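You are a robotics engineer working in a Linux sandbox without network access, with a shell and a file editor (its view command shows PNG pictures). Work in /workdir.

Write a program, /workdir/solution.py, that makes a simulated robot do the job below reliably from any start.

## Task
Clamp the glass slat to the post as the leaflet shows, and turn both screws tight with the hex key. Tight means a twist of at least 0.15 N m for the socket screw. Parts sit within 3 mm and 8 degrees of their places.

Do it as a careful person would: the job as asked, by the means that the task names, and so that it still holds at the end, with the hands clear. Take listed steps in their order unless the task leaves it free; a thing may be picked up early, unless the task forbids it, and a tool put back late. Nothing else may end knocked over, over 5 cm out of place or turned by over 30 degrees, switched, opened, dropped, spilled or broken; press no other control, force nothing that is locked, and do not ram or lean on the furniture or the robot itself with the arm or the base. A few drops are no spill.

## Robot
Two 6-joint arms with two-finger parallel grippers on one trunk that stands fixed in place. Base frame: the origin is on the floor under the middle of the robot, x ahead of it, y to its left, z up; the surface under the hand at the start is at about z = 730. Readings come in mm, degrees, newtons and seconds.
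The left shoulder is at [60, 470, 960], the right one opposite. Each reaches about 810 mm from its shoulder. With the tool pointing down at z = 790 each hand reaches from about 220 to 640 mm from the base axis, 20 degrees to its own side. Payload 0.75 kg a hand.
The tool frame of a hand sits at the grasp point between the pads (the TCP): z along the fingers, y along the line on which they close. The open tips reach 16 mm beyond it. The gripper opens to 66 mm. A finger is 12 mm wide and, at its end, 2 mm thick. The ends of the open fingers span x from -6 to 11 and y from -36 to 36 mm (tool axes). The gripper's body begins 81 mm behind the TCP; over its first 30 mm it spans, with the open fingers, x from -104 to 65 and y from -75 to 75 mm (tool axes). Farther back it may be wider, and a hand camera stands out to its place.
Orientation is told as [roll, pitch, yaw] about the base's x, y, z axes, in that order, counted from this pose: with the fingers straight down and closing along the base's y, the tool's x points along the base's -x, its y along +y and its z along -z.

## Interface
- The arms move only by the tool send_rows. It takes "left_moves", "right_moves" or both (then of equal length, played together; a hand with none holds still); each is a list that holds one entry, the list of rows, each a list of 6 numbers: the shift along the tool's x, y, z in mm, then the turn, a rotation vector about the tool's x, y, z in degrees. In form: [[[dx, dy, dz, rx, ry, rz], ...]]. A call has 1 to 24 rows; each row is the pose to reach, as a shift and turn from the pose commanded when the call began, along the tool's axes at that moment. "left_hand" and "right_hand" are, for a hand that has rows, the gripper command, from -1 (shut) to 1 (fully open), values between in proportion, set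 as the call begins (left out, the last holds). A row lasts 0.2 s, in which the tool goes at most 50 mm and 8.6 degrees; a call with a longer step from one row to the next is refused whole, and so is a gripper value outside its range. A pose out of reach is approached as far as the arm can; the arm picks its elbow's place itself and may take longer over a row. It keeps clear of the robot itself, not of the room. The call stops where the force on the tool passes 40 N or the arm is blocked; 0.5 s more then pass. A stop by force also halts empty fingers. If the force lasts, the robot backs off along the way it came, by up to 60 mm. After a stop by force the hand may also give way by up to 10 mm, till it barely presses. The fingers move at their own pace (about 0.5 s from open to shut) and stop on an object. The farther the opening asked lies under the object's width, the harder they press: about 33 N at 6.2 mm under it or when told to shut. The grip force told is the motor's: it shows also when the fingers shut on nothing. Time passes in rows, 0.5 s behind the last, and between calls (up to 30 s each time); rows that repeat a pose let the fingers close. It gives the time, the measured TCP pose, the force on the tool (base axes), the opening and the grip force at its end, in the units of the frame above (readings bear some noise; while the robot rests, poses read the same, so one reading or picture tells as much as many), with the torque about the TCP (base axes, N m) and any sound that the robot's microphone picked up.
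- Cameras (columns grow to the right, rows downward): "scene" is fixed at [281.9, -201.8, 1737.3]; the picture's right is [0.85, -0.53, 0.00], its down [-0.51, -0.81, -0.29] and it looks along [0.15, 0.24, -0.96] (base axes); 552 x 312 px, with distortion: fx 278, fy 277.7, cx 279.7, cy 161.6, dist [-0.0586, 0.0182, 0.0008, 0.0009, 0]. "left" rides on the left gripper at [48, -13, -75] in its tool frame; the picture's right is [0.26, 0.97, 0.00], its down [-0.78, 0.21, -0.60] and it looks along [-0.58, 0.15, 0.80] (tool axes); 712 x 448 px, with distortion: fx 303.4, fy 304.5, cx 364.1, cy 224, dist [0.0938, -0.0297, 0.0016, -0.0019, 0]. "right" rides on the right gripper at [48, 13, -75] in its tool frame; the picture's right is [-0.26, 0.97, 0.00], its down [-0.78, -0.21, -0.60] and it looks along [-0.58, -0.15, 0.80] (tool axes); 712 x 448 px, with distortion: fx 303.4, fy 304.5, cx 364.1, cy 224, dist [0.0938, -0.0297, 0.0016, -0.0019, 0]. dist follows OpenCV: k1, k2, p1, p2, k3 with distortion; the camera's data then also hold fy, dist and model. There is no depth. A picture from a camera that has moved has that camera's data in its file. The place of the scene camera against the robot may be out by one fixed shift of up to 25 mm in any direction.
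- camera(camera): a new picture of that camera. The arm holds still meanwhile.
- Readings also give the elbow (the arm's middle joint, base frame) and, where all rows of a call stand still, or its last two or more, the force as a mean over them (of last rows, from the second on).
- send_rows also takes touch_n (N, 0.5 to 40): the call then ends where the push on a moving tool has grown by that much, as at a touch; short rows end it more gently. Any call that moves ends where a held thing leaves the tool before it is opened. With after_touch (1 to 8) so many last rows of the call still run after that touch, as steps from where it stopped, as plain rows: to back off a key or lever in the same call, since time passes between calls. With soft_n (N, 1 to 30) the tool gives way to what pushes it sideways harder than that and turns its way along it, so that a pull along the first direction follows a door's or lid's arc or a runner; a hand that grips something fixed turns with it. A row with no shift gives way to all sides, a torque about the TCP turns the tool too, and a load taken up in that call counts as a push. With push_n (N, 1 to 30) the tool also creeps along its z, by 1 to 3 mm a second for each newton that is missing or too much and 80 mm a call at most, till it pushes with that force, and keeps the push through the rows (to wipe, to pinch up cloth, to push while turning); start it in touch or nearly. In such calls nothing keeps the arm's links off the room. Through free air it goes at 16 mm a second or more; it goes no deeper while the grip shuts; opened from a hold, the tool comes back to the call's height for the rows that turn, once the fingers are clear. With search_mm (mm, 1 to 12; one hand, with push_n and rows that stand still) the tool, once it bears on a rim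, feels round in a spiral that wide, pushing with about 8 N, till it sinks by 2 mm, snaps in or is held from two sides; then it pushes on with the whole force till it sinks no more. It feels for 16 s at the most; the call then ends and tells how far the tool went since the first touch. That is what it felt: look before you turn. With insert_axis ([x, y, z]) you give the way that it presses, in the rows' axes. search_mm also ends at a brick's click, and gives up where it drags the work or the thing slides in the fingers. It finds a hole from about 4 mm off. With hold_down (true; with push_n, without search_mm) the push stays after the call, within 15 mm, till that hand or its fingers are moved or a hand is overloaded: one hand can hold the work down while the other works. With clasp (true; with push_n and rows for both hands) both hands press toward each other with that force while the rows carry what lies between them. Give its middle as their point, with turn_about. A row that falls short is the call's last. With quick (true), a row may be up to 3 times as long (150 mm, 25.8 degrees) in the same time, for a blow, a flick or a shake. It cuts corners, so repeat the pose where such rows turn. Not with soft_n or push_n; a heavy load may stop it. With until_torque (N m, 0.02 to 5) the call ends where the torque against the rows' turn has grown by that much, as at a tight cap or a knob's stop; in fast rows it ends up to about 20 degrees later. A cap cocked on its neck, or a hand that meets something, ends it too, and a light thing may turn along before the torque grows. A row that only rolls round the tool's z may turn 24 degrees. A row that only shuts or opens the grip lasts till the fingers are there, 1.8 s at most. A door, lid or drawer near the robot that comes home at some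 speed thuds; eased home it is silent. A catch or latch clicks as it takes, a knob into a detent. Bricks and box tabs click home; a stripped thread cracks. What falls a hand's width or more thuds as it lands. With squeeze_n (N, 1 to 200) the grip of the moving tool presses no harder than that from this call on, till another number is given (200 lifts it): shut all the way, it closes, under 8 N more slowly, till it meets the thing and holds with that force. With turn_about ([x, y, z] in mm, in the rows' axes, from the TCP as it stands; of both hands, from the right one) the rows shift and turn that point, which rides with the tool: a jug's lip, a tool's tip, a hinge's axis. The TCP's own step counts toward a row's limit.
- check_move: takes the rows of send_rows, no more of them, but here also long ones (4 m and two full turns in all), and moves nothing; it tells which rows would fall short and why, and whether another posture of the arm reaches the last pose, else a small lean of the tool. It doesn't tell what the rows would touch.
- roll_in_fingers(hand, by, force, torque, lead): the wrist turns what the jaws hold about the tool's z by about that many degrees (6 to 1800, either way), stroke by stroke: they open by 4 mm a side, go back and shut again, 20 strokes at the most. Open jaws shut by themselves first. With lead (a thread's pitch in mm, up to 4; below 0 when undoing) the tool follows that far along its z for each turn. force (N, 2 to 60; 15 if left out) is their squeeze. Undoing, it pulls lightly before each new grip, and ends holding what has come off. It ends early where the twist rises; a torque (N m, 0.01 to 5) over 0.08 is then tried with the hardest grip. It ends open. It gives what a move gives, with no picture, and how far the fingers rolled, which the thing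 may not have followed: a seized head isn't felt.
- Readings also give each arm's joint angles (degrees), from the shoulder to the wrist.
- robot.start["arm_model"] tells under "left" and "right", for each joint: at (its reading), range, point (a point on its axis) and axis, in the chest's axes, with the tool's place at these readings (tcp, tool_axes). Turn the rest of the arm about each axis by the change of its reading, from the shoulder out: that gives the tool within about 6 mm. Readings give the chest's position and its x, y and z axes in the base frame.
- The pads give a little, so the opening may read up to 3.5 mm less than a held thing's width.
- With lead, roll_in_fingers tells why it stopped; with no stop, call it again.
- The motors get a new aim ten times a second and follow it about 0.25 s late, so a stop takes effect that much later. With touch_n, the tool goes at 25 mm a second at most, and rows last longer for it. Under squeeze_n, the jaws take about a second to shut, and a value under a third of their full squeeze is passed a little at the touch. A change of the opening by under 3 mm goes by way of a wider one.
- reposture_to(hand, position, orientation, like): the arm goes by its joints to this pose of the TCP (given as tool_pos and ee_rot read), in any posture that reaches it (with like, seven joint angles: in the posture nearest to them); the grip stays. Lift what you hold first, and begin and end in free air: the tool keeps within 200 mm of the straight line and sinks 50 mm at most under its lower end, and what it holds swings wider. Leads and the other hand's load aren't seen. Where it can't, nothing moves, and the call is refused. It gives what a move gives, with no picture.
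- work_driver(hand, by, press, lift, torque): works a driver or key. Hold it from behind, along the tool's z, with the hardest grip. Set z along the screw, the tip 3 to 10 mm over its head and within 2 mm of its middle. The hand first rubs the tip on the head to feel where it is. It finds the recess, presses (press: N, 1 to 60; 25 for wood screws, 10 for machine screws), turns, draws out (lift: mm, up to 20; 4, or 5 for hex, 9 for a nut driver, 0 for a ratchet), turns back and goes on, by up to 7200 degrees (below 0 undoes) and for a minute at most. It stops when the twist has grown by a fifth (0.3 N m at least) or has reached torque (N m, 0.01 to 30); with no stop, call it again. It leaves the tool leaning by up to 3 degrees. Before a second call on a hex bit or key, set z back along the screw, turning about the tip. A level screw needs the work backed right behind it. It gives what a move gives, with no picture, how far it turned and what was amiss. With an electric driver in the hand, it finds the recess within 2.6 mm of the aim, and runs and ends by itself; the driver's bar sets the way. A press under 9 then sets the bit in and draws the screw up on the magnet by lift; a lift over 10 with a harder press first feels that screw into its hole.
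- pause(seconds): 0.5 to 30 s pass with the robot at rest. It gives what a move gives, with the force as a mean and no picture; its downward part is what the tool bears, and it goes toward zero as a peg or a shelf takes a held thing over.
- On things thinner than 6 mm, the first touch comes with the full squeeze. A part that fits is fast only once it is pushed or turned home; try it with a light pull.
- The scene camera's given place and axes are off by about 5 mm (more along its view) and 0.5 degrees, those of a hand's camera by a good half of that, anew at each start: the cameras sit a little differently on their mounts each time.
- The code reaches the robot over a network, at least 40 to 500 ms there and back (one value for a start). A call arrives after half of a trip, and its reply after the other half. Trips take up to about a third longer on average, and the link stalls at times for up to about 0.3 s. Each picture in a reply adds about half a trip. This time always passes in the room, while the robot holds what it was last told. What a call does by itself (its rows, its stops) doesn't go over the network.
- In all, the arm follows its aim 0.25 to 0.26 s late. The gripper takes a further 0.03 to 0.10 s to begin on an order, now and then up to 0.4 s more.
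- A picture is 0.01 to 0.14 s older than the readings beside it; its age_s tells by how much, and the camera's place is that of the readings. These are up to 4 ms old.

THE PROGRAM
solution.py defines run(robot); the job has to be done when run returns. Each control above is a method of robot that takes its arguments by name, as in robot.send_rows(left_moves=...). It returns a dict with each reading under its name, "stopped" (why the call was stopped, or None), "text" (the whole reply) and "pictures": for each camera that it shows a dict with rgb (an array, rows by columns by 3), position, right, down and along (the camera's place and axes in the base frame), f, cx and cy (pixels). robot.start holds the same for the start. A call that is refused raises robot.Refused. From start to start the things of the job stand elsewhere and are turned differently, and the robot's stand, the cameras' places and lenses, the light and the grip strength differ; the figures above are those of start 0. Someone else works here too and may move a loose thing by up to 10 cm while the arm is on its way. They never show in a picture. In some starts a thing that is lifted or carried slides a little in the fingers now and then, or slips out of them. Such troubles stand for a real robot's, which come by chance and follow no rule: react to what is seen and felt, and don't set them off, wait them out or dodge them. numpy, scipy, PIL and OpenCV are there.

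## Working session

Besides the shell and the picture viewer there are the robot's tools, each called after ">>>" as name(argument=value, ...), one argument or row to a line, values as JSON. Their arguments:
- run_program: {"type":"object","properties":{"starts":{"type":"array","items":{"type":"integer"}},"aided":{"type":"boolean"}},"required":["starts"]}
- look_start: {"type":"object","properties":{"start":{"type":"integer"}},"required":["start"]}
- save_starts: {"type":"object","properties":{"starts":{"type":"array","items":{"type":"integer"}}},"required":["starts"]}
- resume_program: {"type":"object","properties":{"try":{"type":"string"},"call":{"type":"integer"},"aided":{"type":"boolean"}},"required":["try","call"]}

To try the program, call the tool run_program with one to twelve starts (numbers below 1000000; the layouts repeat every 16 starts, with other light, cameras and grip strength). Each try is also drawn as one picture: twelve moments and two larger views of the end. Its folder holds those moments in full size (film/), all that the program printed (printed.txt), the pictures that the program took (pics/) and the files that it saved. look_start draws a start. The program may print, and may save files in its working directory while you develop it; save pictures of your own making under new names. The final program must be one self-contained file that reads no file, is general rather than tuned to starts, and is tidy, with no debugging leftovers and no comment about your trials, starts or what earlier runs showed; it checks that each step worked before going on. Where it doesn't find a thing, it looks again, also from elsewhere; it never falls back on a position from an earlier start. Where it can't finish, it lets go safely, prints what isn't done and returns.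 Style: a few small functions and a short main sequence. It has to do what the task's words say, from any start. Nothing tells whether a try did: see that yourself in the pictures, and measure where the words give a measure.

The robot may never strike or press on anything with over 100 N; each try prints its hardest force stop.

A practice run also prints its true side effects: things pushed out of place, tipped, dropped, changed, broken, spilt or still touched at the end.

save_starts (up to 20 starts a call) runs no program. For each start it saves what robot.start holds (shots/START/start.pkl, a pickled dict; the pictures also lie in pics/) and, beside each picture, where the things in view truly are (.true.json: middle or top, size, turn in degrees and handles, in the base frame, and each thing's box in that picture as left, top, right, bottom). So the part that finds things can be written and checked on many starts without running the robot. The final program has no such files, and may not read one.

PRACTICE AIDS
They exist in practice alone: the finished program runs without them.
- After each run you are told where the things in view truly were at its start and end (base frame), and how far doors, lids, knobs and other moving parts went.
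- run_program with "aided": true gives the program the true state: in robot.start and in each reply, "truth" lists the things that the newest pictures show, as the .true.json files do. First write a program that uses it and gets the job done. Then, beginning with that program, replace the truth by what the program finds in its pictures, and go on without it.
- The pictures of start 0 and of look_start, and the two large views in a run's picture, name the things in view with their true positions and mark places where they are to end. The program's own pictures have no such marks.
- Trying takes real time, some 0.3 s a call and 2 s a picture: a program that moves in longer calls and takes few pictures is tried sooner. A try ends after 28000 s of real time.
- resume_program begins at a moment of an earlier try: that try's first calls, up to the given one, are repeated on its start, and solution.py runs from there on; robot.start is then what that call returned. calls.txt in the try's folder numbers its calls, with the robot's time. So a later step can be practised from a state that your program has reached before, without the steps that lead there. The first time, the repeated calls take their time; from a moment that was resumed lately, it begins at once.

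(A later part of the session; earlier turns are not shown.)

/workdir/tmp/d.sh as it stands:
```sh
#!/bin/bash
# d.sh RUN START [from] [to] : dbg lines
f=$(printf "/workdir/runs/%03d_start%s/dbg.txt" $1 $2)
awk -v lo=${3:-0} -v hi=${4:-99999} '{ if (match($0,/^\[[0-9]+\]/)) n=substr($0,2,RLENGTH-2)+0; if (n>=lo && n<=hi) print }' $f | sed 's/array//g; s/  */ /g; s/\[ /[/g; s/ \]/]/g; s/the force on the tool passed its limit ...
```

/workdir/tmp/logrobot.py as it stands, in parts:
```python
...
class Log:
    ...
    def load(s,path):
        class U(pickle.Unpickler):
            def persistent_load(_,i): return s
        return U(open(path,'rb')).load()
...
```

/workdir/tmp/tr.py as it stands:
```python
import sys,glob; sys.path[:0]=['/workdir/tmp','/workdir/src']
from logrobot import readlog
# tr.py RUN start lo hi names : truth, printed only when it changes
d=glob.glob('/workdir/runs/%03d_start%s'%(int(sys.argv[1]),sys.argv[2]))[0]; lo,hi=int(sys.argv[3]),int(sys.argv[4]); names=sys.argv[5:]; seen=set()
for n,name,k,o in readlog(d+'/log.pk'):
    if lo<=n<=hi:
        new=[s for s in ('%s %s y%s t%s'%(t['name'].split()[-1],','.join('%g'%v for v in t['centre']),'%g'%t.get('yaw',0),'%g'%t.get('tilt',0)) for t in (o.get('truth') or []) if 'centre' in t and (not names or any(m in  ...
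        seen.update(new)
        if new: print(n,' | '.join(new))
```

```bash
cd /workdir; cat src/h_board.py; cat src/d_arm.py
```

```text
from g_handle import *

# ---------------------------------------------------------------- sliding the board


def station(bench):
    """The jig's pose, with the least slide of the board, at which the left hand reaches all from straight above."""
    for y in range(250, 420, 5):
        goal = flat(502, y, BOARD)
        if bench.left.strain(hand_at(carry(goal @ inv(bench.board), bench.stand.place[:3, 3]) + (0, 0, 138), 0)) < -12:
            return goal
    raise Trouble("there is no place for the board within reach")


def board_hold(bench, arm, holds, motion):
    """The handiest (fixed part of the board, grip, width) by which to make the motion, or None."""
    options = [(np.inf, None)]
    for hold in holds:
        points = bench.crowd(hold)
        for point, yaw, width in hold.grips:
            for lean in (0, 10, 20):
                grip = hand_at(point, yaw, lean)
                if arm.strain(motion @ hold.place @ grip) < -5:
                    cost = ease(bench, arm, hold.place @ grip, width, 18, points) + lean - width / 2 + 40 * hold.misses
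                    options.append((cost, (hold, grip, width)))
    return min(options, key=lambda one: one[0])[1]


def shortfalls(arms, goals):
    """The level shifts of both hands, at the distance that the board keeps them, that best meet their goals."""
    misses = np.array([arm.miss(goal)[:3] for arm, goal in zip(arms, goals)]) * (1, 1, 0)
    apart = unit((goals[0] - goals[1])[:3, 3] * (1, 1, 0))
    return misses - np.outer((misses - misses.mean(0)) @ apart, apart)


def haul(arms, ends):
    """Pull both hands, which hold the board, to their ends, too gently to tip the pins that stand on it."""
    way, apart = unit(shortfalls(arms, ends).sum(0)), unit((ends[0] - ends[1])[:3, 3] * (1, 1, 0))
    arms[0].load, arms[1].load = 10 * way - 3 * Z, 13 * way
    for stretch in (30, 60, *[105] * 9):
        misses, pulls = shortfalls(arms, ends), [arm.load @ apart for arm in arms]
        rest, most = misses.mean(0) @ way, 0.42 * arms[1].squeeze
        if rest < 2 or any(arm.width < arm.span - 3 for arm in arms):
            return
        for arm in arms:                                    # the right hand pulls by friction alone
            arm.load = arm.load + arm.sign * (pulls[1] - np.clip(0.55 * sum(pulls), -most, most)) * apart
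        dbg("slide", *misses, [arm.load for arm in arms], [arm.width for arm in arms], [arm.force for arm in arms], most)  #DBG
        share = min(stretch, rest - 20) / rest if rest > 40 else 1
        goals = [moved(end, share * miss - arm.miss(end)[:3] * (1, 1, 0)) for arm, end, miss in zip(arms, ends, misses)]
        try:
            drive({arm: arm.route(goal, pace=5) for arm, goal in zip(arms, goals)}, pace=6)
        except Mishap:
            continue
        for arm, miss, press in zip(arms, shortfalls(arms, goals), (5, 2)):
            arm.load = arm.load + 0.6 * miss + 0.6 * (arm.force[2] - press) * Z


def legs(bench, motion):
    """The motion in stages: a short one gets a run-up, and the board first draws back from under a cover on its edge."""
    start, end = bench.jig.place[:3, 3], (motion @ bench.jig.place)[:3, 3]
    if np.linalg.norm(end - start) < 30:
        return [flat(0, 40 * np.sign(150 - end[1]), 0) @ motion, motion]
    if end[0] < start[0] - 30 and any(cover.place is None or carry(inv(bench.board), cover.middle)[0] > 122
                                      for cover in bench.covers):
        return [flat(end[0] - start[0], 0, 0), motion]
    return [motion]


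def between_hands(bench):
    """A level frame midway between the fingertips of both hands."""
    left, right = (carry(arm.tool, TIP) for arm in bench.arms)
    return flat(*(left + right)[:2] / 2, 0, bearing(right, left))


def drag_board(bench, motion):
    """Take hold of the board with both hands and move it so."""
    for arm, holds in zip(bench.arms, (bench.ridges, [bench.rack])):
        way = board_hold(bench, arm, holds, motion)
        if way is None:
            raise Trouble(f"the {arm.side} hand finds no hold on the board")
        way[0].misses += 1
        reach_for(bench, arm, *way)
        close_on(arm, way[0], way[2])
        way[0].misses -= 1
    before, places = between_hands(bench), [arm.cargo.place for arm in bench.arms]
    for ends in [[leg @ arm.tool for arm in bench.arms] for leg in legs(bench, motion)]:
        haul(bench.arms, ends)
    motion = between_hands(bench) @ inv(before)
    bench.shift(motion)
    for arm, place in zip(bench.arms, places):
        arm.hold(arm.cargo, motion @ place)


def slide_board(bench, goal, leeway):
    """Slide the board, with all that is on it, until the jig is within leeway of goal."""
    for _ in range(5):
        try:
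            drag_board(bench, goal @ inv(bench.jig.place))
        except Mishap:
            dbg("MISHAP in the slide")  #DBG
            pass
        empty_hands(bench)
        reckoned = bench.jig.place
        for number in (0, 1):
            if not bench.refit(bench.behold(bench.jig.place[:3, 3], 280, number), bench.jig, 4):
                bench.find(bench.jig)
        bench.shift(bench.jig.place @ inv(reckoned), bench.jig)
        dbg("slid", twist(bench.jig.place, goal))  #DBG
        if np.linalg.norm(twist(bench.jig.place, goal) * (1, 1, 0, 0, 0, 2)) < leeway:
            return
    if np.linalg.norm(twist(bench.jig.place, goal)[:2]) > 20:
        raise Trouble("the board does not slide")


def bring_near(bench):
    """Clear a hold on the board of covers, and slide the board before the left arm."""
    goal = station(bench)
    motion = goal @ inv(bench.jig.place)
    for cover in sorted(set(bench.covers) & set(bench.besides()), key=lambda cover: np.linalg.norm((cover.place - bench.ridges[0].place)[:3, 3])):
        if not board_hold(bench, bench.left, bench.ridges, motion):
            persist(bench, cover, relocate, motion)
    slide_board(bench, goal, 14)
    bench.gauge.jigs.append(bench.jig.place)
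    bench.gauge.look_round(bench.left, Gauge.NEAR)
    dbg("regauged", twist(bench.jig.place, bench.gauge.jigs[-1]), twist(bench.home, bench.gauge.jigs[0]), bench.left.error)  #DBG
    bench.shift(bench.gauge.jigs[-1] @ inv(bench.jig.place))
    bench.home = bench.gauge.jigs[0]


def slide_home(bench):
    slide_board(bench, bench.home, 3.5)
    for arm in bench.arms:
        bench.park(arm)
from c_shapes import *

# ---------------------------------------------------------------- an arm (joint angles in degrees)

UPPER, FORE, HAND, BEND = 305.85, 300.0, 199.7, 11.227
DOWN = np.diag([-1.0, 1, -1])
TIP = np.array([3.2, 0, 15.2])                              # between the ends of the fingers, in tool axes
SAG = np.array([0, 0.3, 0.13, 0.68, 0.27, 0]) / 100         # per mm that the hand's weight acts beside a joint
PLAY = np.array([0.18, 0.11, 0.53, 0.16, 0.3, 0.24])        # by which a joint trails its aim
GIVE = np.array([0.03, 0.03, 0.02, 0.05, 0.05, 0]) / 100    # the same for each newton of a load
SHOULDER, ROLL = np.eye(6)[[1, 5]]


class Trouble(Exception):
    """The job cannot go on."""


class Mishap(Trouble):
    """A step went wrong in a way that a fresh try may mend."""


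def chain(q):
    """The tool's pose from the shoulder, the joints' axes, and a point on each."""
    base = turn(Z, q[0])
    elbow = base @ turn(Y, q[1] + BEND) @ (0, 0, UPPER)
    fore = base @ turn(Y, q[1] + q[2] - 90)
    wrist = elbow + FORE * fore[:, 0]
    hand = fore @ turn(X, q[3]) @ turn(Y, q[4])
    tool = pose(wrist + HAND * hand[:, 0], hand @ turn(X, q[5]) @ turn(Y, 90))
    axes = np.array([Z, base[:, 1], base[:, 1], fore[:, 0], hand[:, 1], hand[:, 0]])
    return tool, axes, np.array([0 * Z, 0 * Z, elbow, wrist, wrist, wrist])


def joints(T, reach=604.0):
    x, y, z = wrist = T[:3, 3] - HAND * T[:3, 2]
    span = min(np.linalg.norm(wrist), reach)
    base = np.degrees(np.arctan2(y, x))
    rise = np.arctan2(np.hypot(x, y), z) - np.arccos((UPPER ** 2 + span ** 2 - FORE ** 2) / (2 * UPPER * span))
    fold = np.arccos((span ** 2 - UPPER ** 2 - FORE ** 2) / (2 * UPPER * FORE))
    hand = (turn(Z, base) @ turn(Y, np.degrees(rise + fold) - 90)).T @ T[:3, :3] @ turn(Y, -90)
    wrist_angles = (np.arctan2(hand[1, 0], -hand[2, 0]), np.arccos(np.clip(hand[0, 0], -1, 1)),
                    np.arctan2(hand[0, 1], hand[0, 2]))
    return np.r_[base, np.degrees(rise) - BEND, np.degrees(fold) + BEND, np.degrees(wrist_angles)]


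def sag_and_play(q, load):
    tool, axes, points = chain(q)
    lever, torque = ((axes * np.cross(carry(tool, (0, 0, z)) - points, -force)).sum(1) for z, force in ((-90, Z), (10, load)))
    return SAG * lever + GIVE * torque, PLAY + SHOULDER * 0.0022 * abs(lever) + 0.25 * GIVE * abs(torque)


def hand_at(point, yaw, lean=0.0, spot=TIP):
    """The tool pose with its spot at point; at yaw 0 it closes along y and leans its fingers toward +x."""
    rotation = turn(Z, yaw) @ turn(Y, -lean) @ DOWN
    return pose(np.asarray(point) - rotation @ spot, rotation)


class Arm:
    def __init__(self, robot, side):
        self.robot, self.side, self.sign = robot, side, 1 if side == "left" else -1
        self.shoulder = np.array([60.0, 470 * self.sign, 960])
        self.error = np.zeros(9)                            # joint offsets and a shift: from readings to the room
        self.heading = np.zeros(6)                          # the way each joint last went, -1 to 1
        self.load = 0 * Z                                   # the force that the hand exerts (N)
        self.cargo, self.held, self.span = None, None, 0    # what it holds, its pose in the hand, its width
        self.read(robot.start)
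        self.anchor()
        mount = pose((48, -13 * self.sign, -75), turn(Z, -90 - 14.84 * self.sign) @ turn(X, 36.62) @ turn(Z, 180))
        view, fingers = View(robot.start["pictures"][side], mount), finger_shape(self.width)
        starts = [view.sweep(fingers, pose(depth * mount[:3, 2])) for depth in range(-9, 10, 3)]
        self.mount = inv(view.best_fit(fingers, pose(), spread(3, 3, 3, 0.3, 0.3, 0.3), starts)[0]) @ mount

    def read(self, reply):
        rotation = Rotation.from_euler("xyz", reply[self.side + "_ee_rot"], degrees=True).as_matrix() @ DOWN
        self.q = joints(pose(reply[self.side + "_tool_pos"] - self.shoulder, rotation))
        self.width, self.squeeze = reply[self.side + "_width"], reply[self.side + "_grasp_force"]
        self.force, self.torque = np.array(reply[self.side + "_force"]), reply[self.side + "_moment"][2]
        if self.cargo:
            self.cargo.place = self.tool @ self.held

    def hold(self, thing, T):
        """Note that the thing is in the hand, and now at T."""
        self.cargo, self.held, thing.place = thing, inv(self.tool) @ T, T

    def anchor(self):
        """Reckon the motors' aim anew from where the arm stands."""
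        sag, play = sag_and_play(self.q, self.load)
        self.aim = self.q - sag + play * self.heading

    def place(self, q):
        return moved(chain(q + self.error[:6])[0], self.shoulder + self.error[6:])

    def solve(self, T):
        return joints(moved(T, -self.shoulder - self.error[6:]), 597) - self.error[:6]

    @property
    def tool(self):
        return self.place(self.q)

    def strain(self, T):
        """Above 0 where the pose is out of reach, and the lower the more at ease the arm is there."""
        q = self.solve(T)
        span = np.linalg.norm(T[:3, 3] - HAND * T[:3, 2] - self.shoulder - self.error[6:])
        palm = carry(chain(q)[0], (0, 0, -90)) + self.shoulder
        trunk = min(222 + 28 * min(1, 1.5 * abs(T[0, 1])) - palm[0], 680 - abs(palm[1]))
        return max(span - 592, 230 - span, trunk, 2 * (abs(q[5]) - 163), 2 * (18 - q[4]), 2 * (q[4] - 118), abs(q[3]) - 85)

    def route(self, *goals, pace=45.0):
        """The motors' aims that take the tool through the goals on straight lines."""
        q, aims = self.q, []
        for goal in goals:
            first, last, start = q, self.solve(goal), self.place(q)
            way = twist(start, goal)[:3]
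            count = int(max(np.linalg.norm(way) / pace, np.linalg.norm(last - first) / 9)) + 1
            for share in np.arange(1, count + 1) / count:
                before = q
                q = self.solve(pose(start[:3, 3] + share * way, self.place(first + share * (last - first))[:3, :3]))
                self.heading = np.clip(self.heading + (q - before) / 0.2, -1, 1)
                sag, play = sag_and_play(q, self.load)
                aims.append(q - sag + play * self.heading)
        return aims

    def send(self, aims=(), opening=None, **options):
        drive({self: list(aims) or [self.aim]}, {self: opening}, **options)

    def move(self, *goals, pace=45.0, opening=None):
        self.send(self.route(*goals, pace=pace), opening)
        self.anchor()

    def shift(self, change, rows=4):
        """Turn the joints evenly by a small change, their play taken up on the way."""
        heading = np.clip(self.heading + change / 0.12, -1, 1)
        change = change + 0.8 * sag_and_play(self.q, self.load)[1] * (heading - self.heading)
        self.heading = heading
        self.send([self.aim + change * (row + 1) / rows for row in range(rows)])

    def roll(self, angle, pace=22, **options):
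        """Turn the last joint alone to this angle."""
        change = angle - self.aim[5]
        rows = int(abs(change) / pace) + 1
        self.heading[5] = np.sign(change)
        self.send([self.aim + ROLL * change * (row + 1) / rows for row in range(rows)], **options)

    def slacken(self):
        """Note that the motors aim at the very pose in which the arm stands."""
        self.heading = np.clip(np.divide(*sag_and_play(self.q, self.load)), -1, 1)
        self.aim = self.q

    def slopes(self, q, point):
        """The twist of the tool about a point in the room for a degree of each joint."""
        _, axes, points = chain(q + self.error[:6])
        return np.c_[np.radians(np.cross(axes, point - self.shoulder - self.error[6:] - points)), axes].T

    def miss(self, goal, spot=TIP):
        return twist(self.tool @ pose(spot), goal @ pose(spot))

    def correction(self, goal, spot, leeway):
        """The small joint change that best brings the tool to goal, reversing as few joints as it can."""
        slopes, miss = self.slopes(self.q, carry(self.tool, spot)) / leeway[:, None], self.miss(goal, spot) / leeway
        cost = np.full(6, 0.3)
        for _ in range(3):
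            change = np.linalg.solve(slopes.T @ slopes + np.diag(cost), slopes.T @ miss)
            cost = 0.2 + sag_and_play(self.q, self.load)[1] * (1.3 - self.heading * np.sign(change)) / (abs(change) + 0.03)
        return change

    def grip(self, opening, **options):
        self.send([self.aim] * 3, opening, **options)

    def look(self):
        """A view from the hand's camera, with the fingers marked as hiding the room."""
        view = View(self.robot.camera(camera=self.side)["pictures"][self.side], self.mount)
        for side in (-1, 1):
            for hull in FINGER_HULLS:
                corners = carry(inv(self.mount), (hull + (0, self.width / 2, 0)) * (1, side, 1))
                xy = corners[:, :2] / corners[:, 2:]
                pixels = xy * (1 + 0.07 * np.minimum((xy ** 2).sum(1, keepdims=True), 1)) * view.focal + view.centre
                cv2.fillConvexPoly(view.free, cv2.convexHull(np.int32(pixels.round())), 0)
        view.free = cv2.erode(view.free, np.ones((5, 5), np.uint8))
        view.camera = self.tool @ self.mount
        return view


def drive(routes, openings=None, pace=48, **options):
    """Play the routes of one or both arms together, in rows as short as the robot asks for."""
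    count = max(map(len, routes.values()))
    paths = {arm: [arm.aim, *aims, *[aims[-1]] * (count - len(aims))] for arm, aims in routes.items()}
    rows = []
    for i in range(count):
        steps = [twist(chain(path[i])[0], chain(path[i + 1])[0]) for path in paths.values()]
        most = 8.2 if any((path[i] - path[i + 1])[:5].any() for path in paths.values()) else 23
        parts = int(max(max(np.linalg.norm(step[:3]) / pace, np.linalg.norm(step[3:]) / most) for step in steps)) + 1
        rows += [{arm: path[i] + (path[i + 1] - path[i]) * (k + 1) / parts for arm, path in paths.items()}
                 for k in range(parts)]
    for first in range(0, len(rows), 24):
        batch, call = rows[first:first + 24], dict(options)
        for arm in routes:
            start = inv(chain(arm.aim)[0])
            call[arm.side + "_moves"] = [[twist(pose(), start @ chain(row[arm])[0]).tolist() for row in batch]]
            if (openings or {}).get(arm) is not None:
                call[arm.side + "_hand"] = float(np.clip(openings[arm] / 33 - 1, -1, 1))
        reply = arm.robot.send_rows(**call)
        short = max(map(float, re.findall(r"short by ([\d.]+) mm", reply["text"])), default=0)
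        stop = reply["stopped"] or (short > 8 and "a pose was out of reach")
        for arm in (arm, arm.other):
            arm.aim = batch[-1].get(arm, arm.aim)
            if arm in routes or stop:
                arm.read(reply)
            if stop:
                arm.slacken()
                arm.anchor()
        if stop:
            raise Mishap(stop)
```

```bash
cd /workdir; W=170 bash tmp/d.sh 044 49 925 1045 | grep -v "shaft\|ease\|refit"
```

```text
awk: fatal: cannot open file `/workdir/runs/036_start49/dbg.txt' for reading: No such file or directory
```

```bash
cd /workdir; W=200 bash tmp/d.sh 044 49 1070 1210; python3 tmp/tr.py 044 49 560 1210 jig board post | cut -c1-200 | tail -40
```

```text
560 post 511,355,780 y-91 t0 | jig 496,355,759 y-91 t0 | board 427,357,758 y-90 t0
564 post 512,355,780 y-91 t0
867 jig 495,355,759 y-91 t0
868 post 511,354,780 y-91 t0
879 post 513,355,780 y-91 t0
885 post 517,353,780 y-90 t0 | jig 500,353,759 y-90 t0
892 post 516,353,780 y-90 t0
893 post 503,351,780 y-93 t0 | jig 488,353,759 y-93 t0
978 jig 488,352,759 y-93 t0
1032 post 504,351,780 y-93 t0
1091 post 507,321,780 y-93 t0 | jig 491,322,759 y-92 t0 | board 430,326,758 y-90 t0
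1092 post 510,261,780 y-93 t0 | jig 494,262,759 y-92 t0 | board 433,265,758 y-90 t0
1093 post 521,158,780 y-93 t0 | jig 505,158,759 y-92 t0 | board 444,161,758 y-90 t0
1094 post 531,53,780 y-93 t0 | jig 515,54,759 y-92 t0 | board 454,57,758 y-90 t0
1095 post 539,-20,780 y-93 t0 | jig 523,-20,759 y-92 t0 | board 463,-17,758 y-90 t0
1096 post 542,-36,780 y-92 t0 | jig 526,-36,759 y-92 t0 | board 465,-33,758 y-90 t0
1118 post 542,-37,780 y-92 t0awk: fatal: cannot open file `/workdir/runs/036_start49/dbg.txt' for reading: No such file or directory
```

```bash
cd /workdir; cat tmp/d.sh; W=150 bash tmp/d.sh 44 49 850 1045 | grep -v "shaft\|ease\|refit"
```

```text
#!/bin/bash
# d.sh RUN START [from] [to] : dbg lines
f=$(printf "/workdir/runs/%03d_start%s/dbg.txt" $1 $2)
awk -v lo=${3:-0} -v hi=${4:-99999} '{ if (match($0,/^\[[0-9]+\]/)) n=substr($0,2,RLENGTH-2)+0; if (n>=lo && n<=hi) print }' $f | sed 's/array//g; s/  */ /g; s/\[ /[/g; s/ \]/]/g; s/the force on the tool passed its limit/FORCE/; s/(the readings are from after the stop); the commanded pose is now the measured one//' | cut -c1-${W:-420}
[850] home [1.99 0.37 -4.41 0.02 -0.36 -0.01] [-6.1 3.1 -0.4]
[852] home [-0.33 0.77 0.36 0.16 -0.07 -0.2] [5.4 -5.4 13.2]
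[854] open 42.8 [-2.7 1.8 1.9] [486.8 107.26 851.15]
[855] off [-1.43 0.49 -4.97 0.51 0.69 -0.36]
[856] fitted key [0.22 1.13 0.01 -0. 0. 0.06]
[867] ! send_rows stopped in row 14 (left hand): the held thing left the tool; the commanded pose is now the measured one | 
[876] rolled [1.35 -0.51 2.97] 12.8 0.08
[885] ! send_rows stopped in row 8 (left hand): the held thing left the tool; the commanded pose is now the measured one | 
[893] ! send_rows stopped in row 8 (left hand): the held thing left the tool; the commanded pose is now the measured one | 
[914] reach key [1.33 -1.57 2.02 -0.49 -0.34 -0.17]
[916] width 16.9 18
[917] gripped 0.65 [1. 0.66 -0.01 0. -0. -0.24] [-2.28 0.66 -2.]
[924] width 16.8 18
[925] gripped 0.64 [-1.14 -0.1 -0.03 0. -0. 0.01] [-1.4 -0.1 0.53]
[926] lift [-1.57 0.88 -4.71 0.2 0.53 -0.27]
[935] hold key 0.33 0.64 16.9 [0.47 0.05 15.23 -0. 0.09 0.35]
[935] sighted [2.27 -3.3 0. 1.62 1.43 0.] [0.82 -3.43 117.96] 2.11
[941] hover [0.54 0.64 0.93 0.02 0.29 0.4]
[942] feel 2.2 [0.03 0.79 0.32 0.02 0.29 0.41] [-0.8 -0.1 7.6]
[943] feel 3.2 [-0.15 0.84 0.72 -0.06 0.18 0.21] [2.1 -0.9 10.3]
[946] feel 4.4 [-0.42 0.65 1.49 -0.25 0.26 -0.29] [-5.4 1. 8.4]
[947] feel 0 [3.65 -2.25 10.07 -0.86 -1. 0.5] [0.9 0.2 4.9]
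[954] out 16.96 [-0.5 -0.2 -5.4]
[963] hold key 0.5 0.73 17.0 [0.2 -0.48 -2.65 0. -0.08 0.03]
[963] sighted [6.43 9.99 0.14 -5.29 3.15 0.01] [7.24 6.57 115.46] 5.57
[971] hover [0.06 0.23 0.21 -0.1 -0.15 0.29]
[972] feel 2.2 [-1.64 2.07 0.02 -0.08 -0.24 0.28] [-9.2 4. 3.6]
[973] feel 3.2 [-2.27 0.96 -0.01 -0.28 -0.29 0.37] [-3.9 2.1 3.5]
[975] feel 4.4 [0.9 -0.73 4.51 -0.61 -1.06 -0.18] [1.5 0.2 0.9]
[982] out 17.83 [0.1 0.7 -4.7]
[991] hold key 0.74 0.74 17.3 [0.06 0.57 -0. -0. 0. 0.01]
[991] sighted [-18.42 -2.09 1.18 1.02 -9.76 -0.] [-11.18 4.48 116.63] 5.98
[999] hover [0.18 -0.01 1. 0.05 -0.18 -0.06]
[1001] feel 2.2 [0.11 -0.4 2.12 -0.01 -0.49 -0.12] [-2. 0.3 8.1]
[1003] feel 3.2 [0.45 2.27 2.8 0.42 -0.73 0.01] [-2.9 1.4 8.9]
[1004] feel 4.4 [2.64 -1.57 10.84 -0.37 -1.57 0.29] [0.9 -0.2 5.2]
[1011] out 19.25 [-0.6 -0.3 -4.7]
[1020] hold key 0.71 0.71 16.9 [0.62 0.72 0.01 -0. -0. 0.24]
[1020] sighted [-4.61 -0.15 -0.34 -0.01 -2.17 -0.] [-15.79 4.33 116.3] 8.0
[1026] hover [0.38 0.71 0.73 0.01 0.03 0.23]
[1028] feel 2.2 [1.6 2.2 3.29 0.15 -0.46 0.42] [1.7 -0.6 11.6]
[1029] feel 3.2 [2.77 -1.5 8.56 -0.52 -0.9 2.05] [-0.2 -0.1 7.8]
[1032] ! send_rows stopped in row 4 (left hand): the torque grew by the amount asked; the commanded pose is now the measured one | 
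[1034] t -109.46 0.94 0.0 17.0
[1035] t -107.27 2.24 0.41 17.2
[1039] out 26.41 [-0.2 0.2 -3.9]
```

```bash
cd /workdir; W=200 bash tmp/d.sh 44 49 1070 1150
```

```text
[1070] refit key's stand 0.63 [-0.26 0.36 -0. -0.29]
[1070] refit key 0.88 [-0.41 1.04 -0.02 0. -0. -0.59]
[1070] fitted key [-0.41 1.04 -0.02 0. -0. -0.59]
[1070] MARK tight
[1072] refit ridge 0.72 [0.58 1.74 -0. 0.31]
[1074] refit ridge 0.73 [-0.45 -0.18 -0.01 0.09]
[1080] reach ridge [-1.02 -1.77 0.68 -0.18 0.12 0.02]
[1082] width 35.7 36
[1084] refit rack 0.69 [4.69 4. 0.03 0.24]
[1086] refit rack 0.42 [0.09 2.29 0.02 0.22]
[1088] reach rack [-1.31 -0.6 -0.86 -0.16 0.11 -0.17]
[1090] width 28.0 28
[1090] slide [33.7 -394.13 0.] [40.38 -396.49 0.] [([0.83, -10.26, -3.]), ([1.32, -12.64, 0.])] [35.7, 28.0] [([-6.6, -4.3, 6.8]), ([1.8, 4.7, 6.8])] 13.82
[1091] slide [33.49 -362.46 -0.] [35.67 -363.23 0.] [([2.18, -9.27, -5.46]), ([0.37, -10.52, -4.02])] [35.7, 28.0] [([1.1, 10.6, 0.9]), ([7.7, 25.6, -4.7])] 13.82
[1092] slide [30.58 -302.09 -0.] [31.49 -302.42 0.] [([3.71, -8.94, -6.66]), ([1.42, -9.82, -5.04])] [35.7, 28.0] [([2.2, 9.9, 3.]), ([6.9, 24.1, 0.3])] 13.78
[1093] slide [19.68 -197.34 -0.] [21.39 -197.94 0.] [([3.51, -8.74, -2.82]), ([1.89, -9.83, -5.82])] [35.7, 27.7] [([-14.9, 8.4, 11.4]), ([8.3, 23.5, 0.7])] 13.57
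[1094] slide [8.4 -92.02 -0.] [12.7 -93.55 0.] [([2.96, -8.15, -1.86]), ([3.47, -9.91, -6.96])] [35.7, 27.7] [([-11.2, 10.2, 6.6]), ([6.8, 21.5, 0.1])] 13.65
[1095] slide [0.99 -17.76 -0.] [4.11 -18.87 0.] [([2.45, -7.07, -1.56]), ([4.34, -9.12, -10.14])] [35.7, 28.2] [([-14.9, 11.7, 5.5]), ([8.2, 17.6, -3.3])] 13.86
[1098] open 61.5 [-1.5 2. 9.2] [565.04 284.24 757.57]
[1099] off [-1.31 -0.21 -2.21 0.19 0.43 -0.1]
[1101] open 53.8 [1.7 0.7 -0.6] [338.9 -348.95 760.65]
[1102] off [0.36 2.47 -1.55 0.59 -0.54 0.08]
[1105] refit jig 0.7 [-6.91 1.98 -0.01 -1.99]
[1107] refit jig 0.79 [-0.05 0.32 0.02 -0.05]
[1107] slid [7.26 -3.98 0.15 -0. -0.01 2.21]
[1110] refit ridge 0.72 [-2.98 2.54 -0. 2.1]
[1112] refit ridge 0.75 [-0.09 -0.28 -0. -0.05]
[1117] reach ridge [-1.45 1.46 -0.26 0.14 0.52 -0.16]
[1119] width 35.9 36
[1121] refit rack 0.08 [-2.46 -0.14 -0. 2.31]
[1121] MISHAP in the slide
[1123] open 61.2 [-6. 5.2 10.4] [567.05 285.95 757.56]
[1124] off [-2.43 1.53 -2.7 0.29 0.52 0.09]
[1126] open 65.9 [-0.2 -0.3 1.5] [327.83 -237.82 804.76]
[1127] off [-0.83 0.87 -1.3 0.03 0.21 0.43]
[1130] refit jig 0.76 [0.06 -0.17 0.02 0.04]
[1132] refit jig 0.54 [-0.09 -0.19 -0.01 -0.01]
[1132] slid [7.29 -3.63 0.13 -0.01 -0.02 2.17]
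[1135] refit ridge 0.72 [0.69 0.74 -0. 0.08]
[1137] refit ridge 0.73 [-0.42 -0.07 -0.01 -0.16]
[1141] reach ridge [-0.08 0. -0.13 0.02 0.39 0.5]
[1143] width 36.1 36
[1145] refit rack 0.08 [-2.89 -2.89 -0. 1.88]
[1145] MISHAP in the slide
[1147] open 61.8 [-3.5 1.2 0.2] [564.08 280.21 757.52]
[1148] off [-0.66 0.46 -1.81 0.31 0.63 -0.37]
[1150] open 66.1 [-0.3 0.5 1.8] [328.67 -237.66 806.66]
```

```bash
cd /workdir; cat > tmp/homeq.py <<'E'
import sys,glob,pickle,re,numpy as np
np.set_printoptions(precision=1,suppress=True)
run=int(sys.argv[1])
for d in sorted(glob.glob('/workdir/runs/%03d_start*'%run),key=lambda d:int(d.split('start')[1])):
    f=open(d+'/log.pk','rb'); first={}; last={}; sounds=[]
    while True:
        try: n,name,k,o=pickle.load(f)
        except EOFError: break
        for t in o.get('truth') or []:
            if t['name'] in('clamping jig','clamp post','cream job board'):
                first.setdefault(t['name'],t); last[t['name']]=t
        for l in o.get('text','').split('\n'):
            if 'sound' in l.lower() or 'heard' in l.lower(): sounds.append((n,l[:80]))
    L=[l for l in open(d+'/dbg.txt') if ' slid ' in l]
    j0,j1=first['clamping jig'],last['clamping jig']
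    print(d.split('start')[1],'jig',np.array(j1['centre'])[:2]-j0['centre'][:2],'post',np.array(last['clamp post']['centre'])[:2]-j0['centre'][:2]-(16,0),[re.sub(r'\s+',' ',l)[:30] for l in L[1:]],sounds[:6])
print(j0)
E
python3 tmp/homeq.py 44; cat src/e_bench.py
```

```text
41 jig [0. 2.] post [0. 3.] ['[789] slid [ 45.18 -205.59 0.1', '[827] slid [-1.25 -3. 0.09 0.0'] []
44 jig [ 0. -2.] post [-1. -1.] ['[906] slid [ 1.63 -7.99 -0.24 ', '[938] slid [ 0.68 2.07 -0.2 -0'] []
46 jig [-1.  2.] post [-1.  3.] ['[848] slid [ 1. -10.75 0.1 0.0', '[878] slid [ 0.99 -0.54 -0.03 '] []
47 jig [-1.  2.] post [-2.  2.] ['[832] slid [ -0.29 -17.46 0.23', '[864] slid [ 1.03 -1.85 0.19 0'] []
48 jig [2. 2.] post [1. 3.] ['[966] slid [ 3.5 1.53 -0.11 0.', '[1000] slid [-1.04 -0.72 -0.06'] []
49 jig [-7.  4.] post [-7.  3.] ['[1107] slid [ 7.26 -3.98 0.15 ', '[1132] slid [ 7.29 -3.63 0.13 ', '[1156] slid [ 7.33 -3.75 0.1 -', '[1182] slid [ 7.41 -3.48 0.11 ', '[1206] slid [ 7.42 -3.99 0.09 '] []
50 jig [-1.  2.] post [-1.  2.] ['[888] slid [-1.3 -5.04 -0.23 0', '[925] slid [ 0.74 -1.31 -0.23 '] []
51 jig [1. 2.] post [0. 3.] ['[875] slid [-0.84 -8.02 0.12 0', '[907] slid [-1.78 -0.09 0.1 0.'] []
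53 jig [-1.  4.] post [-1.  4.] ['[767] slid [ 1.38 -2.43 -0.01 '] []
54 jig [0. 2.] post [0. 2.] ['[854] slid [ 2.07 -9.04 -0.21 ', '[885] slid [-0.06 -0.82 -0.18 '] []
55 jig [ 0. -1.] post [ 0. -1.] ['[799] slid [-1.73 -5.39 0.09 -', '[834] slid [ 0.64 0.81 0.03 -0'] []
61 jig [ 0. -1.] post [0. 0.] ['[823] slid [ 2.9 -9.86 -0.19 -', '[856] slid [ 0.21 0.57 -0.15 -'] []
{'name': 'clamping jig', 'centre': [583.0, -40.0, 759.0], 'size': [290.0, 170.0, 34.0], 'yaw': -90.0, 'tilt': 0, 'foot_top_z': [742.0, 776.0]}
from d_arm import *

# ---------------------------------------------------------------- finding the jig, and gauging the arms by it


def parking(arm):
    return hand_at((330, 480 * arm.sign, 990), -20 * arm.sign)


def vantage(arm, point, distance, yaw, lean=0.0):
    """A pose within reach from which the hand's camera has the point just short of the fingertips."""
    for more in (*range(0, 60, 5), -15, -25, -35):
        T = hand_at(point, yaw, lean + more, arm.mount[:3, 3] + distance * unit(np.array([-0.33, 0.09 * arm.sign, 1])))
        if arm.strain(T) < 0:
            return T
    return None


def rough_jig(view):
    """Where the jig's plate covers the most orange and the least of anything else that is lit; or None."""
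    votes = np.where(view.tint(is_orange), 1.0, -0.5 * (view.rgb.max(2) > 90) * view.free).astype(np.float32)
    best, grid = (1500, None), square(440, 4)
    for yaw in range(-20, 21, 2):
        points = carry(flat(500, 0, BOARD + 18, yaw), grid)
        plan = view.sample(votes, view.project(points).reshape(221, 221, 2))
        score = cv2.boxFilter(plan, -1, (43, 73), normalize=False)
        best = max(best, (score.max() * 3, flat(*points[score.argmax(), :2], BOARD, yaw)), key=lambda one: one[0])
    return best[1]


def sight_jig(view, guess, shift, degrees, others=()):
    """The jig's pose as the view has it, starting from the outline of its orange plate."""
    doubt, plate = swing(guess, view.camera, *[shift] * 3, *[degrees] * 3), view.only(view.tint(is_orange))
    rough, _ = plate.fit(PLATE, guess, doubt, others, (30, 20, 14, 9), plate.sweep(PLATE, guess, others, 60))
    return view.best_fit(JIG, guess, doubt, (rough, guess), others)


class Gauge:
    """Sights of the jig (arm, joints, the jig from the camera, which of its poses), and the arms' errors that they tell."""

    FAR = [(-20, 30, *stance) for stance in ((10, 10, 330), (45, 0, 290), (85, 5, 300), (55, 25, 260), (-20, 15, 280),
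                                             (25, -10, 250), (70, 15, 330), (0, 25, 300), (35, 10, 350))]
    NEAR = [(-20, 0, 10, 0, 290), (-170, 0, 5, 0, 280), (-130, 90, 40, 0, 250), (40, -40, -30, 0, 250), (0, -40, 85, 0, 260),
            (0, 0, -120, 0, 280), (-130, -70, -25, 0, 260), (30, 50, 30, 0, 270)]

    def __init__(self, arms):
        self.mounts, self.jigs, self.sights = {arm: arm.mount for arm in arms}, [], []

    def solve(self):
        """Set the arms' errors, the cameras' tilts and the jig's poses so that all sights agree."""
        usual = np.r_[[0.6, 0.4, 0.5, 2.5, 2.5, 2.5, 4, 4, 4, 0.25, 0.25, 0.15] * 2, [50, 50, 5] * len(self.jigs)]
        values, arms, rough = 0 * usual, list(self.mounts), self.jigs
        for turn_number in range(8):
            for arm, own in zip(arms, values[:24].reshape(2, 12)):
                arm.error, arm.mount = own[:9], pose(TIP, turn(own[9:], 1)) @ pose(-TIP) @ self.mounts[arm]
            self.jigs = [moved(T, (x, y, 0, 0, 0, yaw)) for T, (x, y, yaw) in zip(rough, values[24:].reshape(-1, 3))]
            slopes, misses = [np.diag(1 / usual)], [-values / usual]
            for arm, q, seen, which in self.sights:
                tool, jig, slope, first = arm.place(q), self.jigs[which], np.zeros((6, len(usual))), 12 * arms.index(arm)
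                tilts = np.c_[np.radians(np.cross(tool[:3, :3].T, jig[:3, 3] - carry(tool, TIP))), tool[:3, :3].T].T
                slope[:, first:first + 12] = np.c_[arm.slopes(q, jig[:3, 3]), np.eye(6)[:, :3], tilts]
                slope[:, 24 + 3 * which:27 + 3 * which] = -np.eye(6)[:, [0, 1, 5]]
                miss, noise = twist(tool @ arm.mount @ seen, jig), np.repeat([0.3, 0.1], 3)
                noise = noise * (1 + (turn_number > 2) * (miss / noise / 2) ** 2) ** 0.25
                slopes.append(slope / noise[:, None])
                misses.append(miss / noise)
            values = values + np.linalg.lstsq(np.vstack(slopes), np.concatenate(misses), rcond=None)[0]

    def look_round(self, arm, stances):
        """Look at the jig from the stances (x, y, yaw, lean, distance); tell how many sights that gave."""
        known = 0
        for x, y, yaw, lean, distance in stances:
            stand = vantage(arm, carry(self.jigs[-1], (x, y * arm.sign, 18)), distance, -yaw * arm.sign, lean)
            if stand is None or known >= 6:
                continue
            arm.move(stand)
            view = arm.look()
            seen, found = sight_jig(view, self.jigs[-1], *((5, 1.5) if known else (10, 4)))
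            if found < 0.62 and not self.sights and rough_jig(view) is not None:
                self.jigs[-1] = rough_jig(view)
                seen, found = sight_jig(view, self.jigs[-1], 10, 4)
            dbg(arm.side, found, twist(self.jigs[-1], seen))  #DBG
            if found > 0.62:
                self.sights.append((arm, arm.q, inv(view.camera) @ seen, len(self.jigs) - 1))
                self.solve()
                known += 1
        return known


def calibrate(robot, arms):
    """Find the jig, and gauge both arms by it."""
    drive({arm: arm.route(moved(arm.tool, (0, 0, max(0, 1000 - arm.tool[2, 3]))), parking(arm)) for arm in arms})
    gauge, jig = Gauge(arms), rough_jig(View(robot.camera(camera="scene")["pictures"]["scene"]))
    if jig is None:
        raise Trouble("the jig is not to be seen")
    gauge.jigs.append(jig)
    for arm in arms:
        if gauge.look_round(arm, Gauge.FAR) < 4:
            raise Trouble(f"the {arm.side} camera cannot make out the jig")
        arm.move(parking(arm))
    return gauge
```

```bash
cd /workdir; cat src/f_things.py
```

```text
from e_bench import *

# ---------------------------------------------------------------- the things on the bench, and finding them


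class Thing:
    """haunts: where to look first, from the jig. grips: (point for the fingertips, hand's yaw, width), in the thing's
    frame. period: the turn after which it looks the same (0: round). level: its height over the board as laid out.
    sure: the share of its edges that proves it. weight: in N."""

    def __init__(self, name, shape, colour, haunts=(), grips=(), period=360, level=0.0, sure=0.55, weight=0.0, rest=pose()):
        self.name, self.shape, self.colour, self.haunts, self.grips = name, shape, colour, haunts, grips
        self.period, self.level, self.sure, self.weight, self.rest = period, level, sure, weight, rest
        self.place = self.origin = None
        self.misses = 0                                     # how often a grip on it has failed
        self.rocks = {KEY: 0.07, COVER: 4}.get(shape, 1)    # how well the hand's camera tells its tilt in the hand
        self.rise = 2.5 if shape in (PAD, COVER) else 0.12  # the same for its height

    @property
    def middle(self):
        return carry(self.place, self.shape.middle)

    @property
    def fallen(self):
        return bool(tilt_of(self.place) > 60)

    @property
    def slack(self):
        """How much wider than the thing the fingers come down."""
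        return 11 if self.fallen else 18

    def turned(self, T):
        """The poses in which the thing is just as it is at T; one that has fallen may be stood up in any turn."""
        if tilt_of(T) > 60:
            return [T, T @ pose((0, 0, 25), turn(X, 180))][:1 + (self.shape is PIN)]
        return [T @ flat(0, 0, 0, yaw) for yaw in range(0, 360, 15 if self.fallen else self.period or 15)]

    def rests(self, spot, step, lying=False):
        """The poses in which it can stand, or else lie, with its middle over the spot."""
        rest, period = (LYING[self.shape][0], 360) if lying else (self.rest, self.period or 1)
        rest = moved(rest, -carry(rest, self.shape.middle) * (1, 1, 0))
        return [flat(*spot, yaw) @ rest for yaw in range(0, period, step)]

    def grasps(self, leans):
        """The tool's poses, in the thing's frame, that take it as it lies now, each with the width of the grip."""
        rest, grips = pose(), self.grips
        if self.fallen:
            rest, grips = LYING[self.shape]
            grips = [grip for x, yaw, width in grips for grip in around((x, 0, 1.2), width, (yaw, yaw + 180))]
        return [(inv(rest) @ hand_at(point + (0, 0, 4.5 * abs(np.sin(np.radians(lean)))), yaw, lean), width)
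                for point, yaw, width in grips for lean in leans]

    def doubt(self, shift, askew=False):
        """The spread of its pose, where it lies and is known to within shift."""
        rise, tilt = (4, 8) if askew else (self.rise, 0.05)
        return spread(shift, shift, rise, tilt, tilt, min(6, 100 * shift / self.shape.radius))


ACROSS = (90, 270)


def around(point, width, yaws=(0, 180)):
    return [(np.array(point, float), yaw, width) for yaw in yaws]


class Bench:
    def __init__(self, robot):
        self.robot, self.arms = robot, [Arm(robot, "left"), Arm(robot, "right")]
        self.left, self.right = self.arms
        self.left.other, self.right.other = self.right, self.left
        self.gauge = self.key_turn = None
        self.home = self.board = None                       # the jig's pose at the start, and the same riding on the board
        right = [(-170, -190), (-170, -330), (-170, -40), (-110, -260), (-230, -260), (-190, -110), (-60, -350)]
        left = [(70, 270), (50, 380), (-110, 380), (110, 330), (-40, 300), (120, 220), (-190, 390)]
        self.jig = Thing("jig", JIG, is_reddish, [(0, 0)], sure=0.5)
        self.rack = Thing("rack", RACK, is_wood, [(-196, -266)],
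                          [grip for y in range(-50, 51, 25) for grip in around((0, y, 2.5), 28, ACROSS)], 180)
        self.ridges = [Thing("ridge", RIDGE, is_wood, [(x, 315)], around((0, 0, 0), 36) + around((0, 0, 0), 8, ACROSS), 180)
                       for x in (-67, 21)]
        self.rests = Thing("rests", RESTS, is_wood, [(0, 0)])
        self.stand = Thing("key's stand", STAND, is_wood, [(-10, -250)], period=90, sure=0.45)
        self.key = Thing("key", KEY, is_yellow, [(-10, -250)], around((0, -TIP[0], 87), 18, [90]), 180, sure=0.45, weight=0.5)
        self.post = Thing("post", POST, is_grey, [(-165, -10), (-165, -70), (-165, 50)], around((0, 0, 14), 40, ACROSS), weight=8)
        self.glass = Thing("glass", GLASS, is_green, [(-125, 215)],
                           around((0, 0, -1), 58, ACROSS) + around((0, 0, 1.5), 58, ACROSS), 360, 12, 0.5, 2.4)
        self.pins = [Thing("pin", PIN, is_yellow, right, around((0, 0, 12), 8, [0]), 0, sure=0.68) for _ in CLAMPS]
        self.screws = [Thing("screw", SCREW, is_dark, right, around((0, 0, 24.5), 13, [0]), 0, sure=0.65) for _ in CLAMPS]
        self.pads = [Thing("pad", PAD, is_dark, [(-160, 315)], around((0, 0, 1.8), 40, [0]), 180, 8, 0.7) for _ in CLAMPS]
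        self.covers = [Thing("cover", COVER, is_grey, left, around((-8, 0, 7), 44) + around((-16.5, 0, 7), 57, ACROSS),
                             sure=0.5, weight=1, rest=pose((0, 0, 1.7), turn(Y, -7.4))) for _ in CLAMPS]
        self.things = [self.jig, self.rests, self.rack, *self.ridges, self.stand, self.key, self.post, self.glass,
                       *self.pins, *self.screws, *self.pads, *self.covers]

    def besides(self, *things):
        return [other for other in self.things if other.place is not None and other not in things]

    def shift(self, motion, *but):
        """Note that the board has moved so, with all that is on it."""
        for thing in self.besides(*but):
            if self.ground(thing.middle) == BOARD:
                thing.place = motion @ thing.place
        self.board = motion @ self.board

    def ground(self, point):
        """The height of what lies under the point: the board, the table or the floor."""
        (x, y, _), (ahead, aside, _) = (carry(inv(frame), point) for frame in (self.board, self.home))
        return BOARD if -270 < x < 130 and abs(y) < 430 else TABLE if ahead > -270 and aside < 610 else 0

    def buried(self, point, thing, margin=0.0):
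        """Whether the point is in the ground or in some other thing, or within margin beside one."""
        return point[2] < self.ground(point) or any(other.shape.holds(other.place, point, margin) for other in self.besides(thing))

    def vacant(self, thing, T):
        """Whether the thing could be at T, for all that is known of the others."""
        middle, hosts = carry(T, thing.shape.middle), {KEY: self.stand, STAND: self.key, SCREW: self.rack}
        core = np.vstack([middle, middle + 0.7 * (carry(T, thing.shape.skin) - middle)])
        return not any(other.shape.holds(other.place, core) or np.linalg.norm(other.middle - middle) < 12 * (other.shape is thing.shape)
                       for other in self.besides(thing, hosts.get(thing.shape), self.rests, *self.ridges))

    def screens(self, thing):
        """What may hide the thing."""
        return [(other.shape, other.place) for other in self.besides(thing)]

    def crowd(self, *things):
        """Points on all known things but these."""
        return np.vstack([carry(other.place, other.shape.points) for other in self.besides(*things)])

    # ------------------------------------------------------------ moving clear of things

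    def clearance(self, tool, opening, points, load=None, gap=0):
        """How far the hand, and a load (shape, pose in the hand), stay from the points and from the board."""
        x, y, z = carry(inv(tool), points).T
        back, y = TIP[2] - z, abs(y)
        parts = [(-back, back - 100, -1.2 - 0.36 * back - x, x - 8.5 - 0.2 * back, y - opening / 2 - 2.3 - 0.42 * back, gap / 2 - y),
                 (96 - back, back - 200, -104 - x, x - 65, y - 75), (68 - back, back - 130, 20 - x, x - 76, y - 38)]
        corners = [(-104, 75, -81), (-104, -75, -81), (65, 75, -81), (65, -75, -81), (76, 38, -53), (76, -38, -53)]
        least = min(min(np.max(part, 0).min() for part in parts), carry(tool, corners)[:, 2].min() - BOARD)
        if load:
            shape, held = load
            inside = abs(carry(inv(tool @ held), points) - shape.middle) - (shape.high - shape.low) / 2
            least = min(least, inside.max(1).min())
        return least

    def travel(self, arm, goal, opening=None):
        """Go to goal, with the other hand out of the way."""
        if not arm.other.cargo:
            self.park(arm.other)
        self.hop(arm, goal, opening)

    def park(self, arm):
        if np.linalg.norm(arm.miss(parking(arm))[:3]) > 60:
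            self.hop(arm, parking(arm))

    def hop(self, arm, goal, opening=None):
        """Go up, across at a height that clears everything, and down to goal."""
        start, thing, points = arm.tool, arm.cargo, self.crowd(arm.cargo)
        first, last = arm.q, arm.solve(goal)
        hang = carry(start, TIP)[2] - carry(thing.place, thing.shape.points)[:, 2].min() if thing else 0
        for level in np.arange(BOARD + 50 + hang, 1000, 15):
            a, b = (moved(T, (0, 0, max(0, level - carry(T, TIP)[2]))) for T in (start, goal))
            way = [pose(a[:3, 3] + share * (b - a)[:3, 3], arm.place(first + share * (last - first))[:3, :3])
                   for share in np.linspace(0, 1, 20)]
            if min(self.clearance(T, 66, points, thing and (thing.shape, arm.held)) for T in way) > (26 if thing else 18):
                break
        pace = 28 - 2 * arm.load[2] if thing else 45
        if a[2, 3] > start[2, 3] + 3:
            arm.move(a, pace=pace / 2)
        arm.move(b, b, goal, pace=pace, opening=opening)

    # ------------------------------------------------------------ looking

    def behold(self, point, distance, number=0, arms=None):
        """A view of the point from the arm that is nearer; each number gives another side."""
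        points = self.crowd()
        for side in np.roll((0, 40, -40, 80, -80), -number):
            for arm in sorted(arms or self.arms, key=lambda arm: np.linalg.norm(point - arm.shoulder)):
                for back in range(0, 200, 25):
                    stand = vantage(arm, point, distance + back, bearing(arm.shoulder, point) * 0.6 + side, 8)
                    if stand is not None and self.clearance(stand, 66, points) > 20:
                        self.travel(arm, stand, opening=66)
                        return arm.look()
        return None

    def judge(self, view, thing, guess, doubt, start=None, reaches=(8, 6, 4, 3, 2, 2)):
        """The thing's pose near guess, and how well the view bears it out."""
        T, share = view.fit(thing.shape, guess, doubt, self.screens(thing), reaches, start)
        skin = carry(T, thing.shape.skin)
        skin = view.project(skin[view.open_to(skin, self.screens(thing))])
        skin = skin[view.shows(skin)]
        coloured = len(skin) == 0 or view.sample(np.float32(view.tint(thing.colour)), skin).mean() > 0.3
        return T, share * (1 if coloured else 0.65)

    def locate(self, view, thing, guess, shift):
        """The same for a thing that lies as at guess but for about shift, tried from many starts."""
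        doubt = thing.doubt(shift)
        starts = [moved(guess, offset) for offset in square(1.5 * shift + 1.5, 1.5 + thing.shape.radius / 50 + shift / 3)]
        starts.append(view.sweep(thing.shape, guess, self.screens(thing), 6 * shift))
        ray = unit(carry(guess, thing.shape.middle) - view.camera[:3, 3])
        starts += [moved(starts[-1], depth * ray) for depth in (-9, -4.5, 4.5, 9) if thing.rise > 1]
        fits = [view.fit(thing.shape, guess, doubt, self.screens(thing), (5, 3, 2), start) for start in starts]
        start = max(fits, key=lambda fit: fit[1] - 0.01 * np.sum((fit[0] - guess)[:2, 3] ** 2) / shift ** 2)[0]
        return self.judge(view, thing, guess, doubt, start, (4, 3, 2, 2))

    def guesses(self, view, thing, middle, reach, level, lying):
        """A dozen distinct rough poses in which the thing could rest at that level."""
        rests, found = thing.rests((0, 0, level), int(np.clip(500 / thing.shape.radius, 4, 12)), lying), []
        for guess in view.scan(thing.shape, rests, middle, reach, view.tint(thing.colour)):
            skin, foot = carry(guess, thing.shape.skin), np.r_[carry(guess, thing.shape.middle)[:2], level]
            borne = level == BOARD + thing.level > BOARD or self.buried(foot - Z, thing, thing.shape.radius / 3)
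            if borne and level >= self.ground(foot) and self.vacant(thing, guess) and all(
                    np.linalg.norm(skin - carry(T, thing.shape.skin), axis=1).max() > 9 for T in found):
                found.append(guess)
            if len(found) == 12:
                break
        return found

    def recognise(self, view, thing, middle, reach, stances, decoys=()):
        """The best pose for the thing that the view offers near middle, and its merit; stances: (level, lying)."""
        best, reaches = (None, 0.0), (9, 7, 5, 4, 3, 2, 2)[2 * (thing.shape.radius < 60):]
        if view is None:
            return best
        others = self.screens(thing)
        view = view.without([(SLAB, self.board), *others])
        for level, lying in stances:
            for guess in self.guesses(view, thing, middle, reach, level, lying):
                for askew in (False, True)[:1 + (thing.shape is COVER or len(stances) > 1 and bool(lying or thing.period))]:
                    T, merit = self.judge(view, thing, guess, thing.doubt(6, askew), reaches=reaches)
                    shown = view.open_to(view.edges_of(thing.shape, T)[0], others, 3).sum()
                    shown /= max(1, len(view.edges_of(thing.shape, T, through=True)[0]))
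                    merit -= 0.08 * askew + 0.02 * max(0, abs(T[2, 3] - guess[2, 3]) - 4)
                    merit -= 0.1 * sum(np.linalg.norm(carry(T, thing.shape.middle) - decoy) < 15 for decoy in decoys)
                    best = max(best, (T, merit * min(1, shown / 0.6)), key=lambda one: one[1])
        return best

    def weigh_up(self, thing, views, poses):
        """The one of the poses, turned end for end if need be, that the views bear out best; and their merits."""
        poses += [T @ flat(0, 0, 0, 180) for T in poses if thing.shape is GLASS]
        fits = [[self.locate(view, thing, T, 2) for view in views] for T in poses]
        best = max(fits, key=lambda both: both[0][1] + both[1][1])
        return best[0][0], [merit for _, merit in best]

    def search(self, thing, spots, stances):
        """Look for the thing at the spots in turn, and from nearer by where it seems to be; tell whether it is found."""
        last, decoys = thing.place, []
        for number, spot in enumerate(spots):
            side = sum(np.allclose(spot, earlier) for earlier in spots[:number])
            far = self.behold(spot, 240 + thing.shape.radius * 0.6, side)
            T, merit = self.recognise(far, thing, spot, 150, stances, decoys)
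            dbg("find", thing.name, number, merit, None if T is None else T[:3, 3]); far and snap(far, [] if T is None else [(thing.shape, T)])  #DBG
            if merit > thing.sure - 0.12:
                thing.place = T
                decoys.append(thing.middle)
                near = self.behold(thing.middle, 150 + thing.shape.radius, side + 1 + number % 2) or far
                closer, merit = self.recognise(near, thing, thing.middle, 0 if thing.period == 0 else 60, stances)
                thing.place, merits = self.weigh_up(thing, (near, far), [T] + [closer] * int(merit > thing.sure - 0.15))
                dbg("  close", merit, thing.place[:3, 3], round(yaw_of(thing.place)), round(tilt_of(thing.place)), *merits); snap(near, [(thing.shape, thing.place)])  #DBG
                if min(merit, *merits) > thing.sure - 0.15 and np.mean(merits) > thing.sure - 0.02:
                    return True
                thing.place = last
        return False

    def haunts(self, thing):
        return [carry(self.board, (x, y, 15)) for x, y in thing.haunts] * 2

    def spot(self, thing):
        """Look for the thing where and as it is laid out; tell whether it is there."""
        return self.search(thing, self.haunts(thing), [(BOARD + thing.level, False)])

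    def find(self, thing):
        """Look for the thing however it lies: where it was last, where it belongs, and then all over the board and beyond."""
        levels, spots = {BOARD + thing.level, TABLE, BOARD, BOARD + 18}, self.haunts(thing)
        if thing.place is None:
            spots[:0] = [carry(self.home, (150, y, 0)) for y in (270, 370) * 2 if thing.shape is COVER]
        elif thing.shape is not GLASS and self.refit(self.behold(thing.middle, 150 + thing.shape.radius, 1), thing, 3, thing.sure - 0.15):
            return
        else:
            levels |= {BOARD + top for top in (28, 38, 42, 58) if self.post.shape.gap(self.post.place, thing.middle[None]) < 40}
            spots[:0] = [np.r_[thing.middle[:2], BOARD + 15]] * 3
        spots += [carry(self.board, (x, y, 15)) for x in (-190, 0, 170) for y in (0, -170, 170, -340, 340)]
        if not self.search(thing, spots, [(level, lying) for level in levels for lying in {False, thing.shape in LYING}]):
            raise Trouble(f"the {thing.name} is not to be found")

    def refit(self, view, thing, shift, least=0.37):
        """Update the pose of a thing that should be within about shift of its place; tell whether it is."""
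        if view is None:
            return False
        T, merit = self.locate(view, thing, thing.place, shift)
        dbg("refit", thing.name, merit, twist(thing.place, T)[[0, 1, 2, 5]]); snap(view, [(thing.shape, T, self.screens(thing))])  #DBG
        if merit > least:
            thing.place = T
        return merit > least
```

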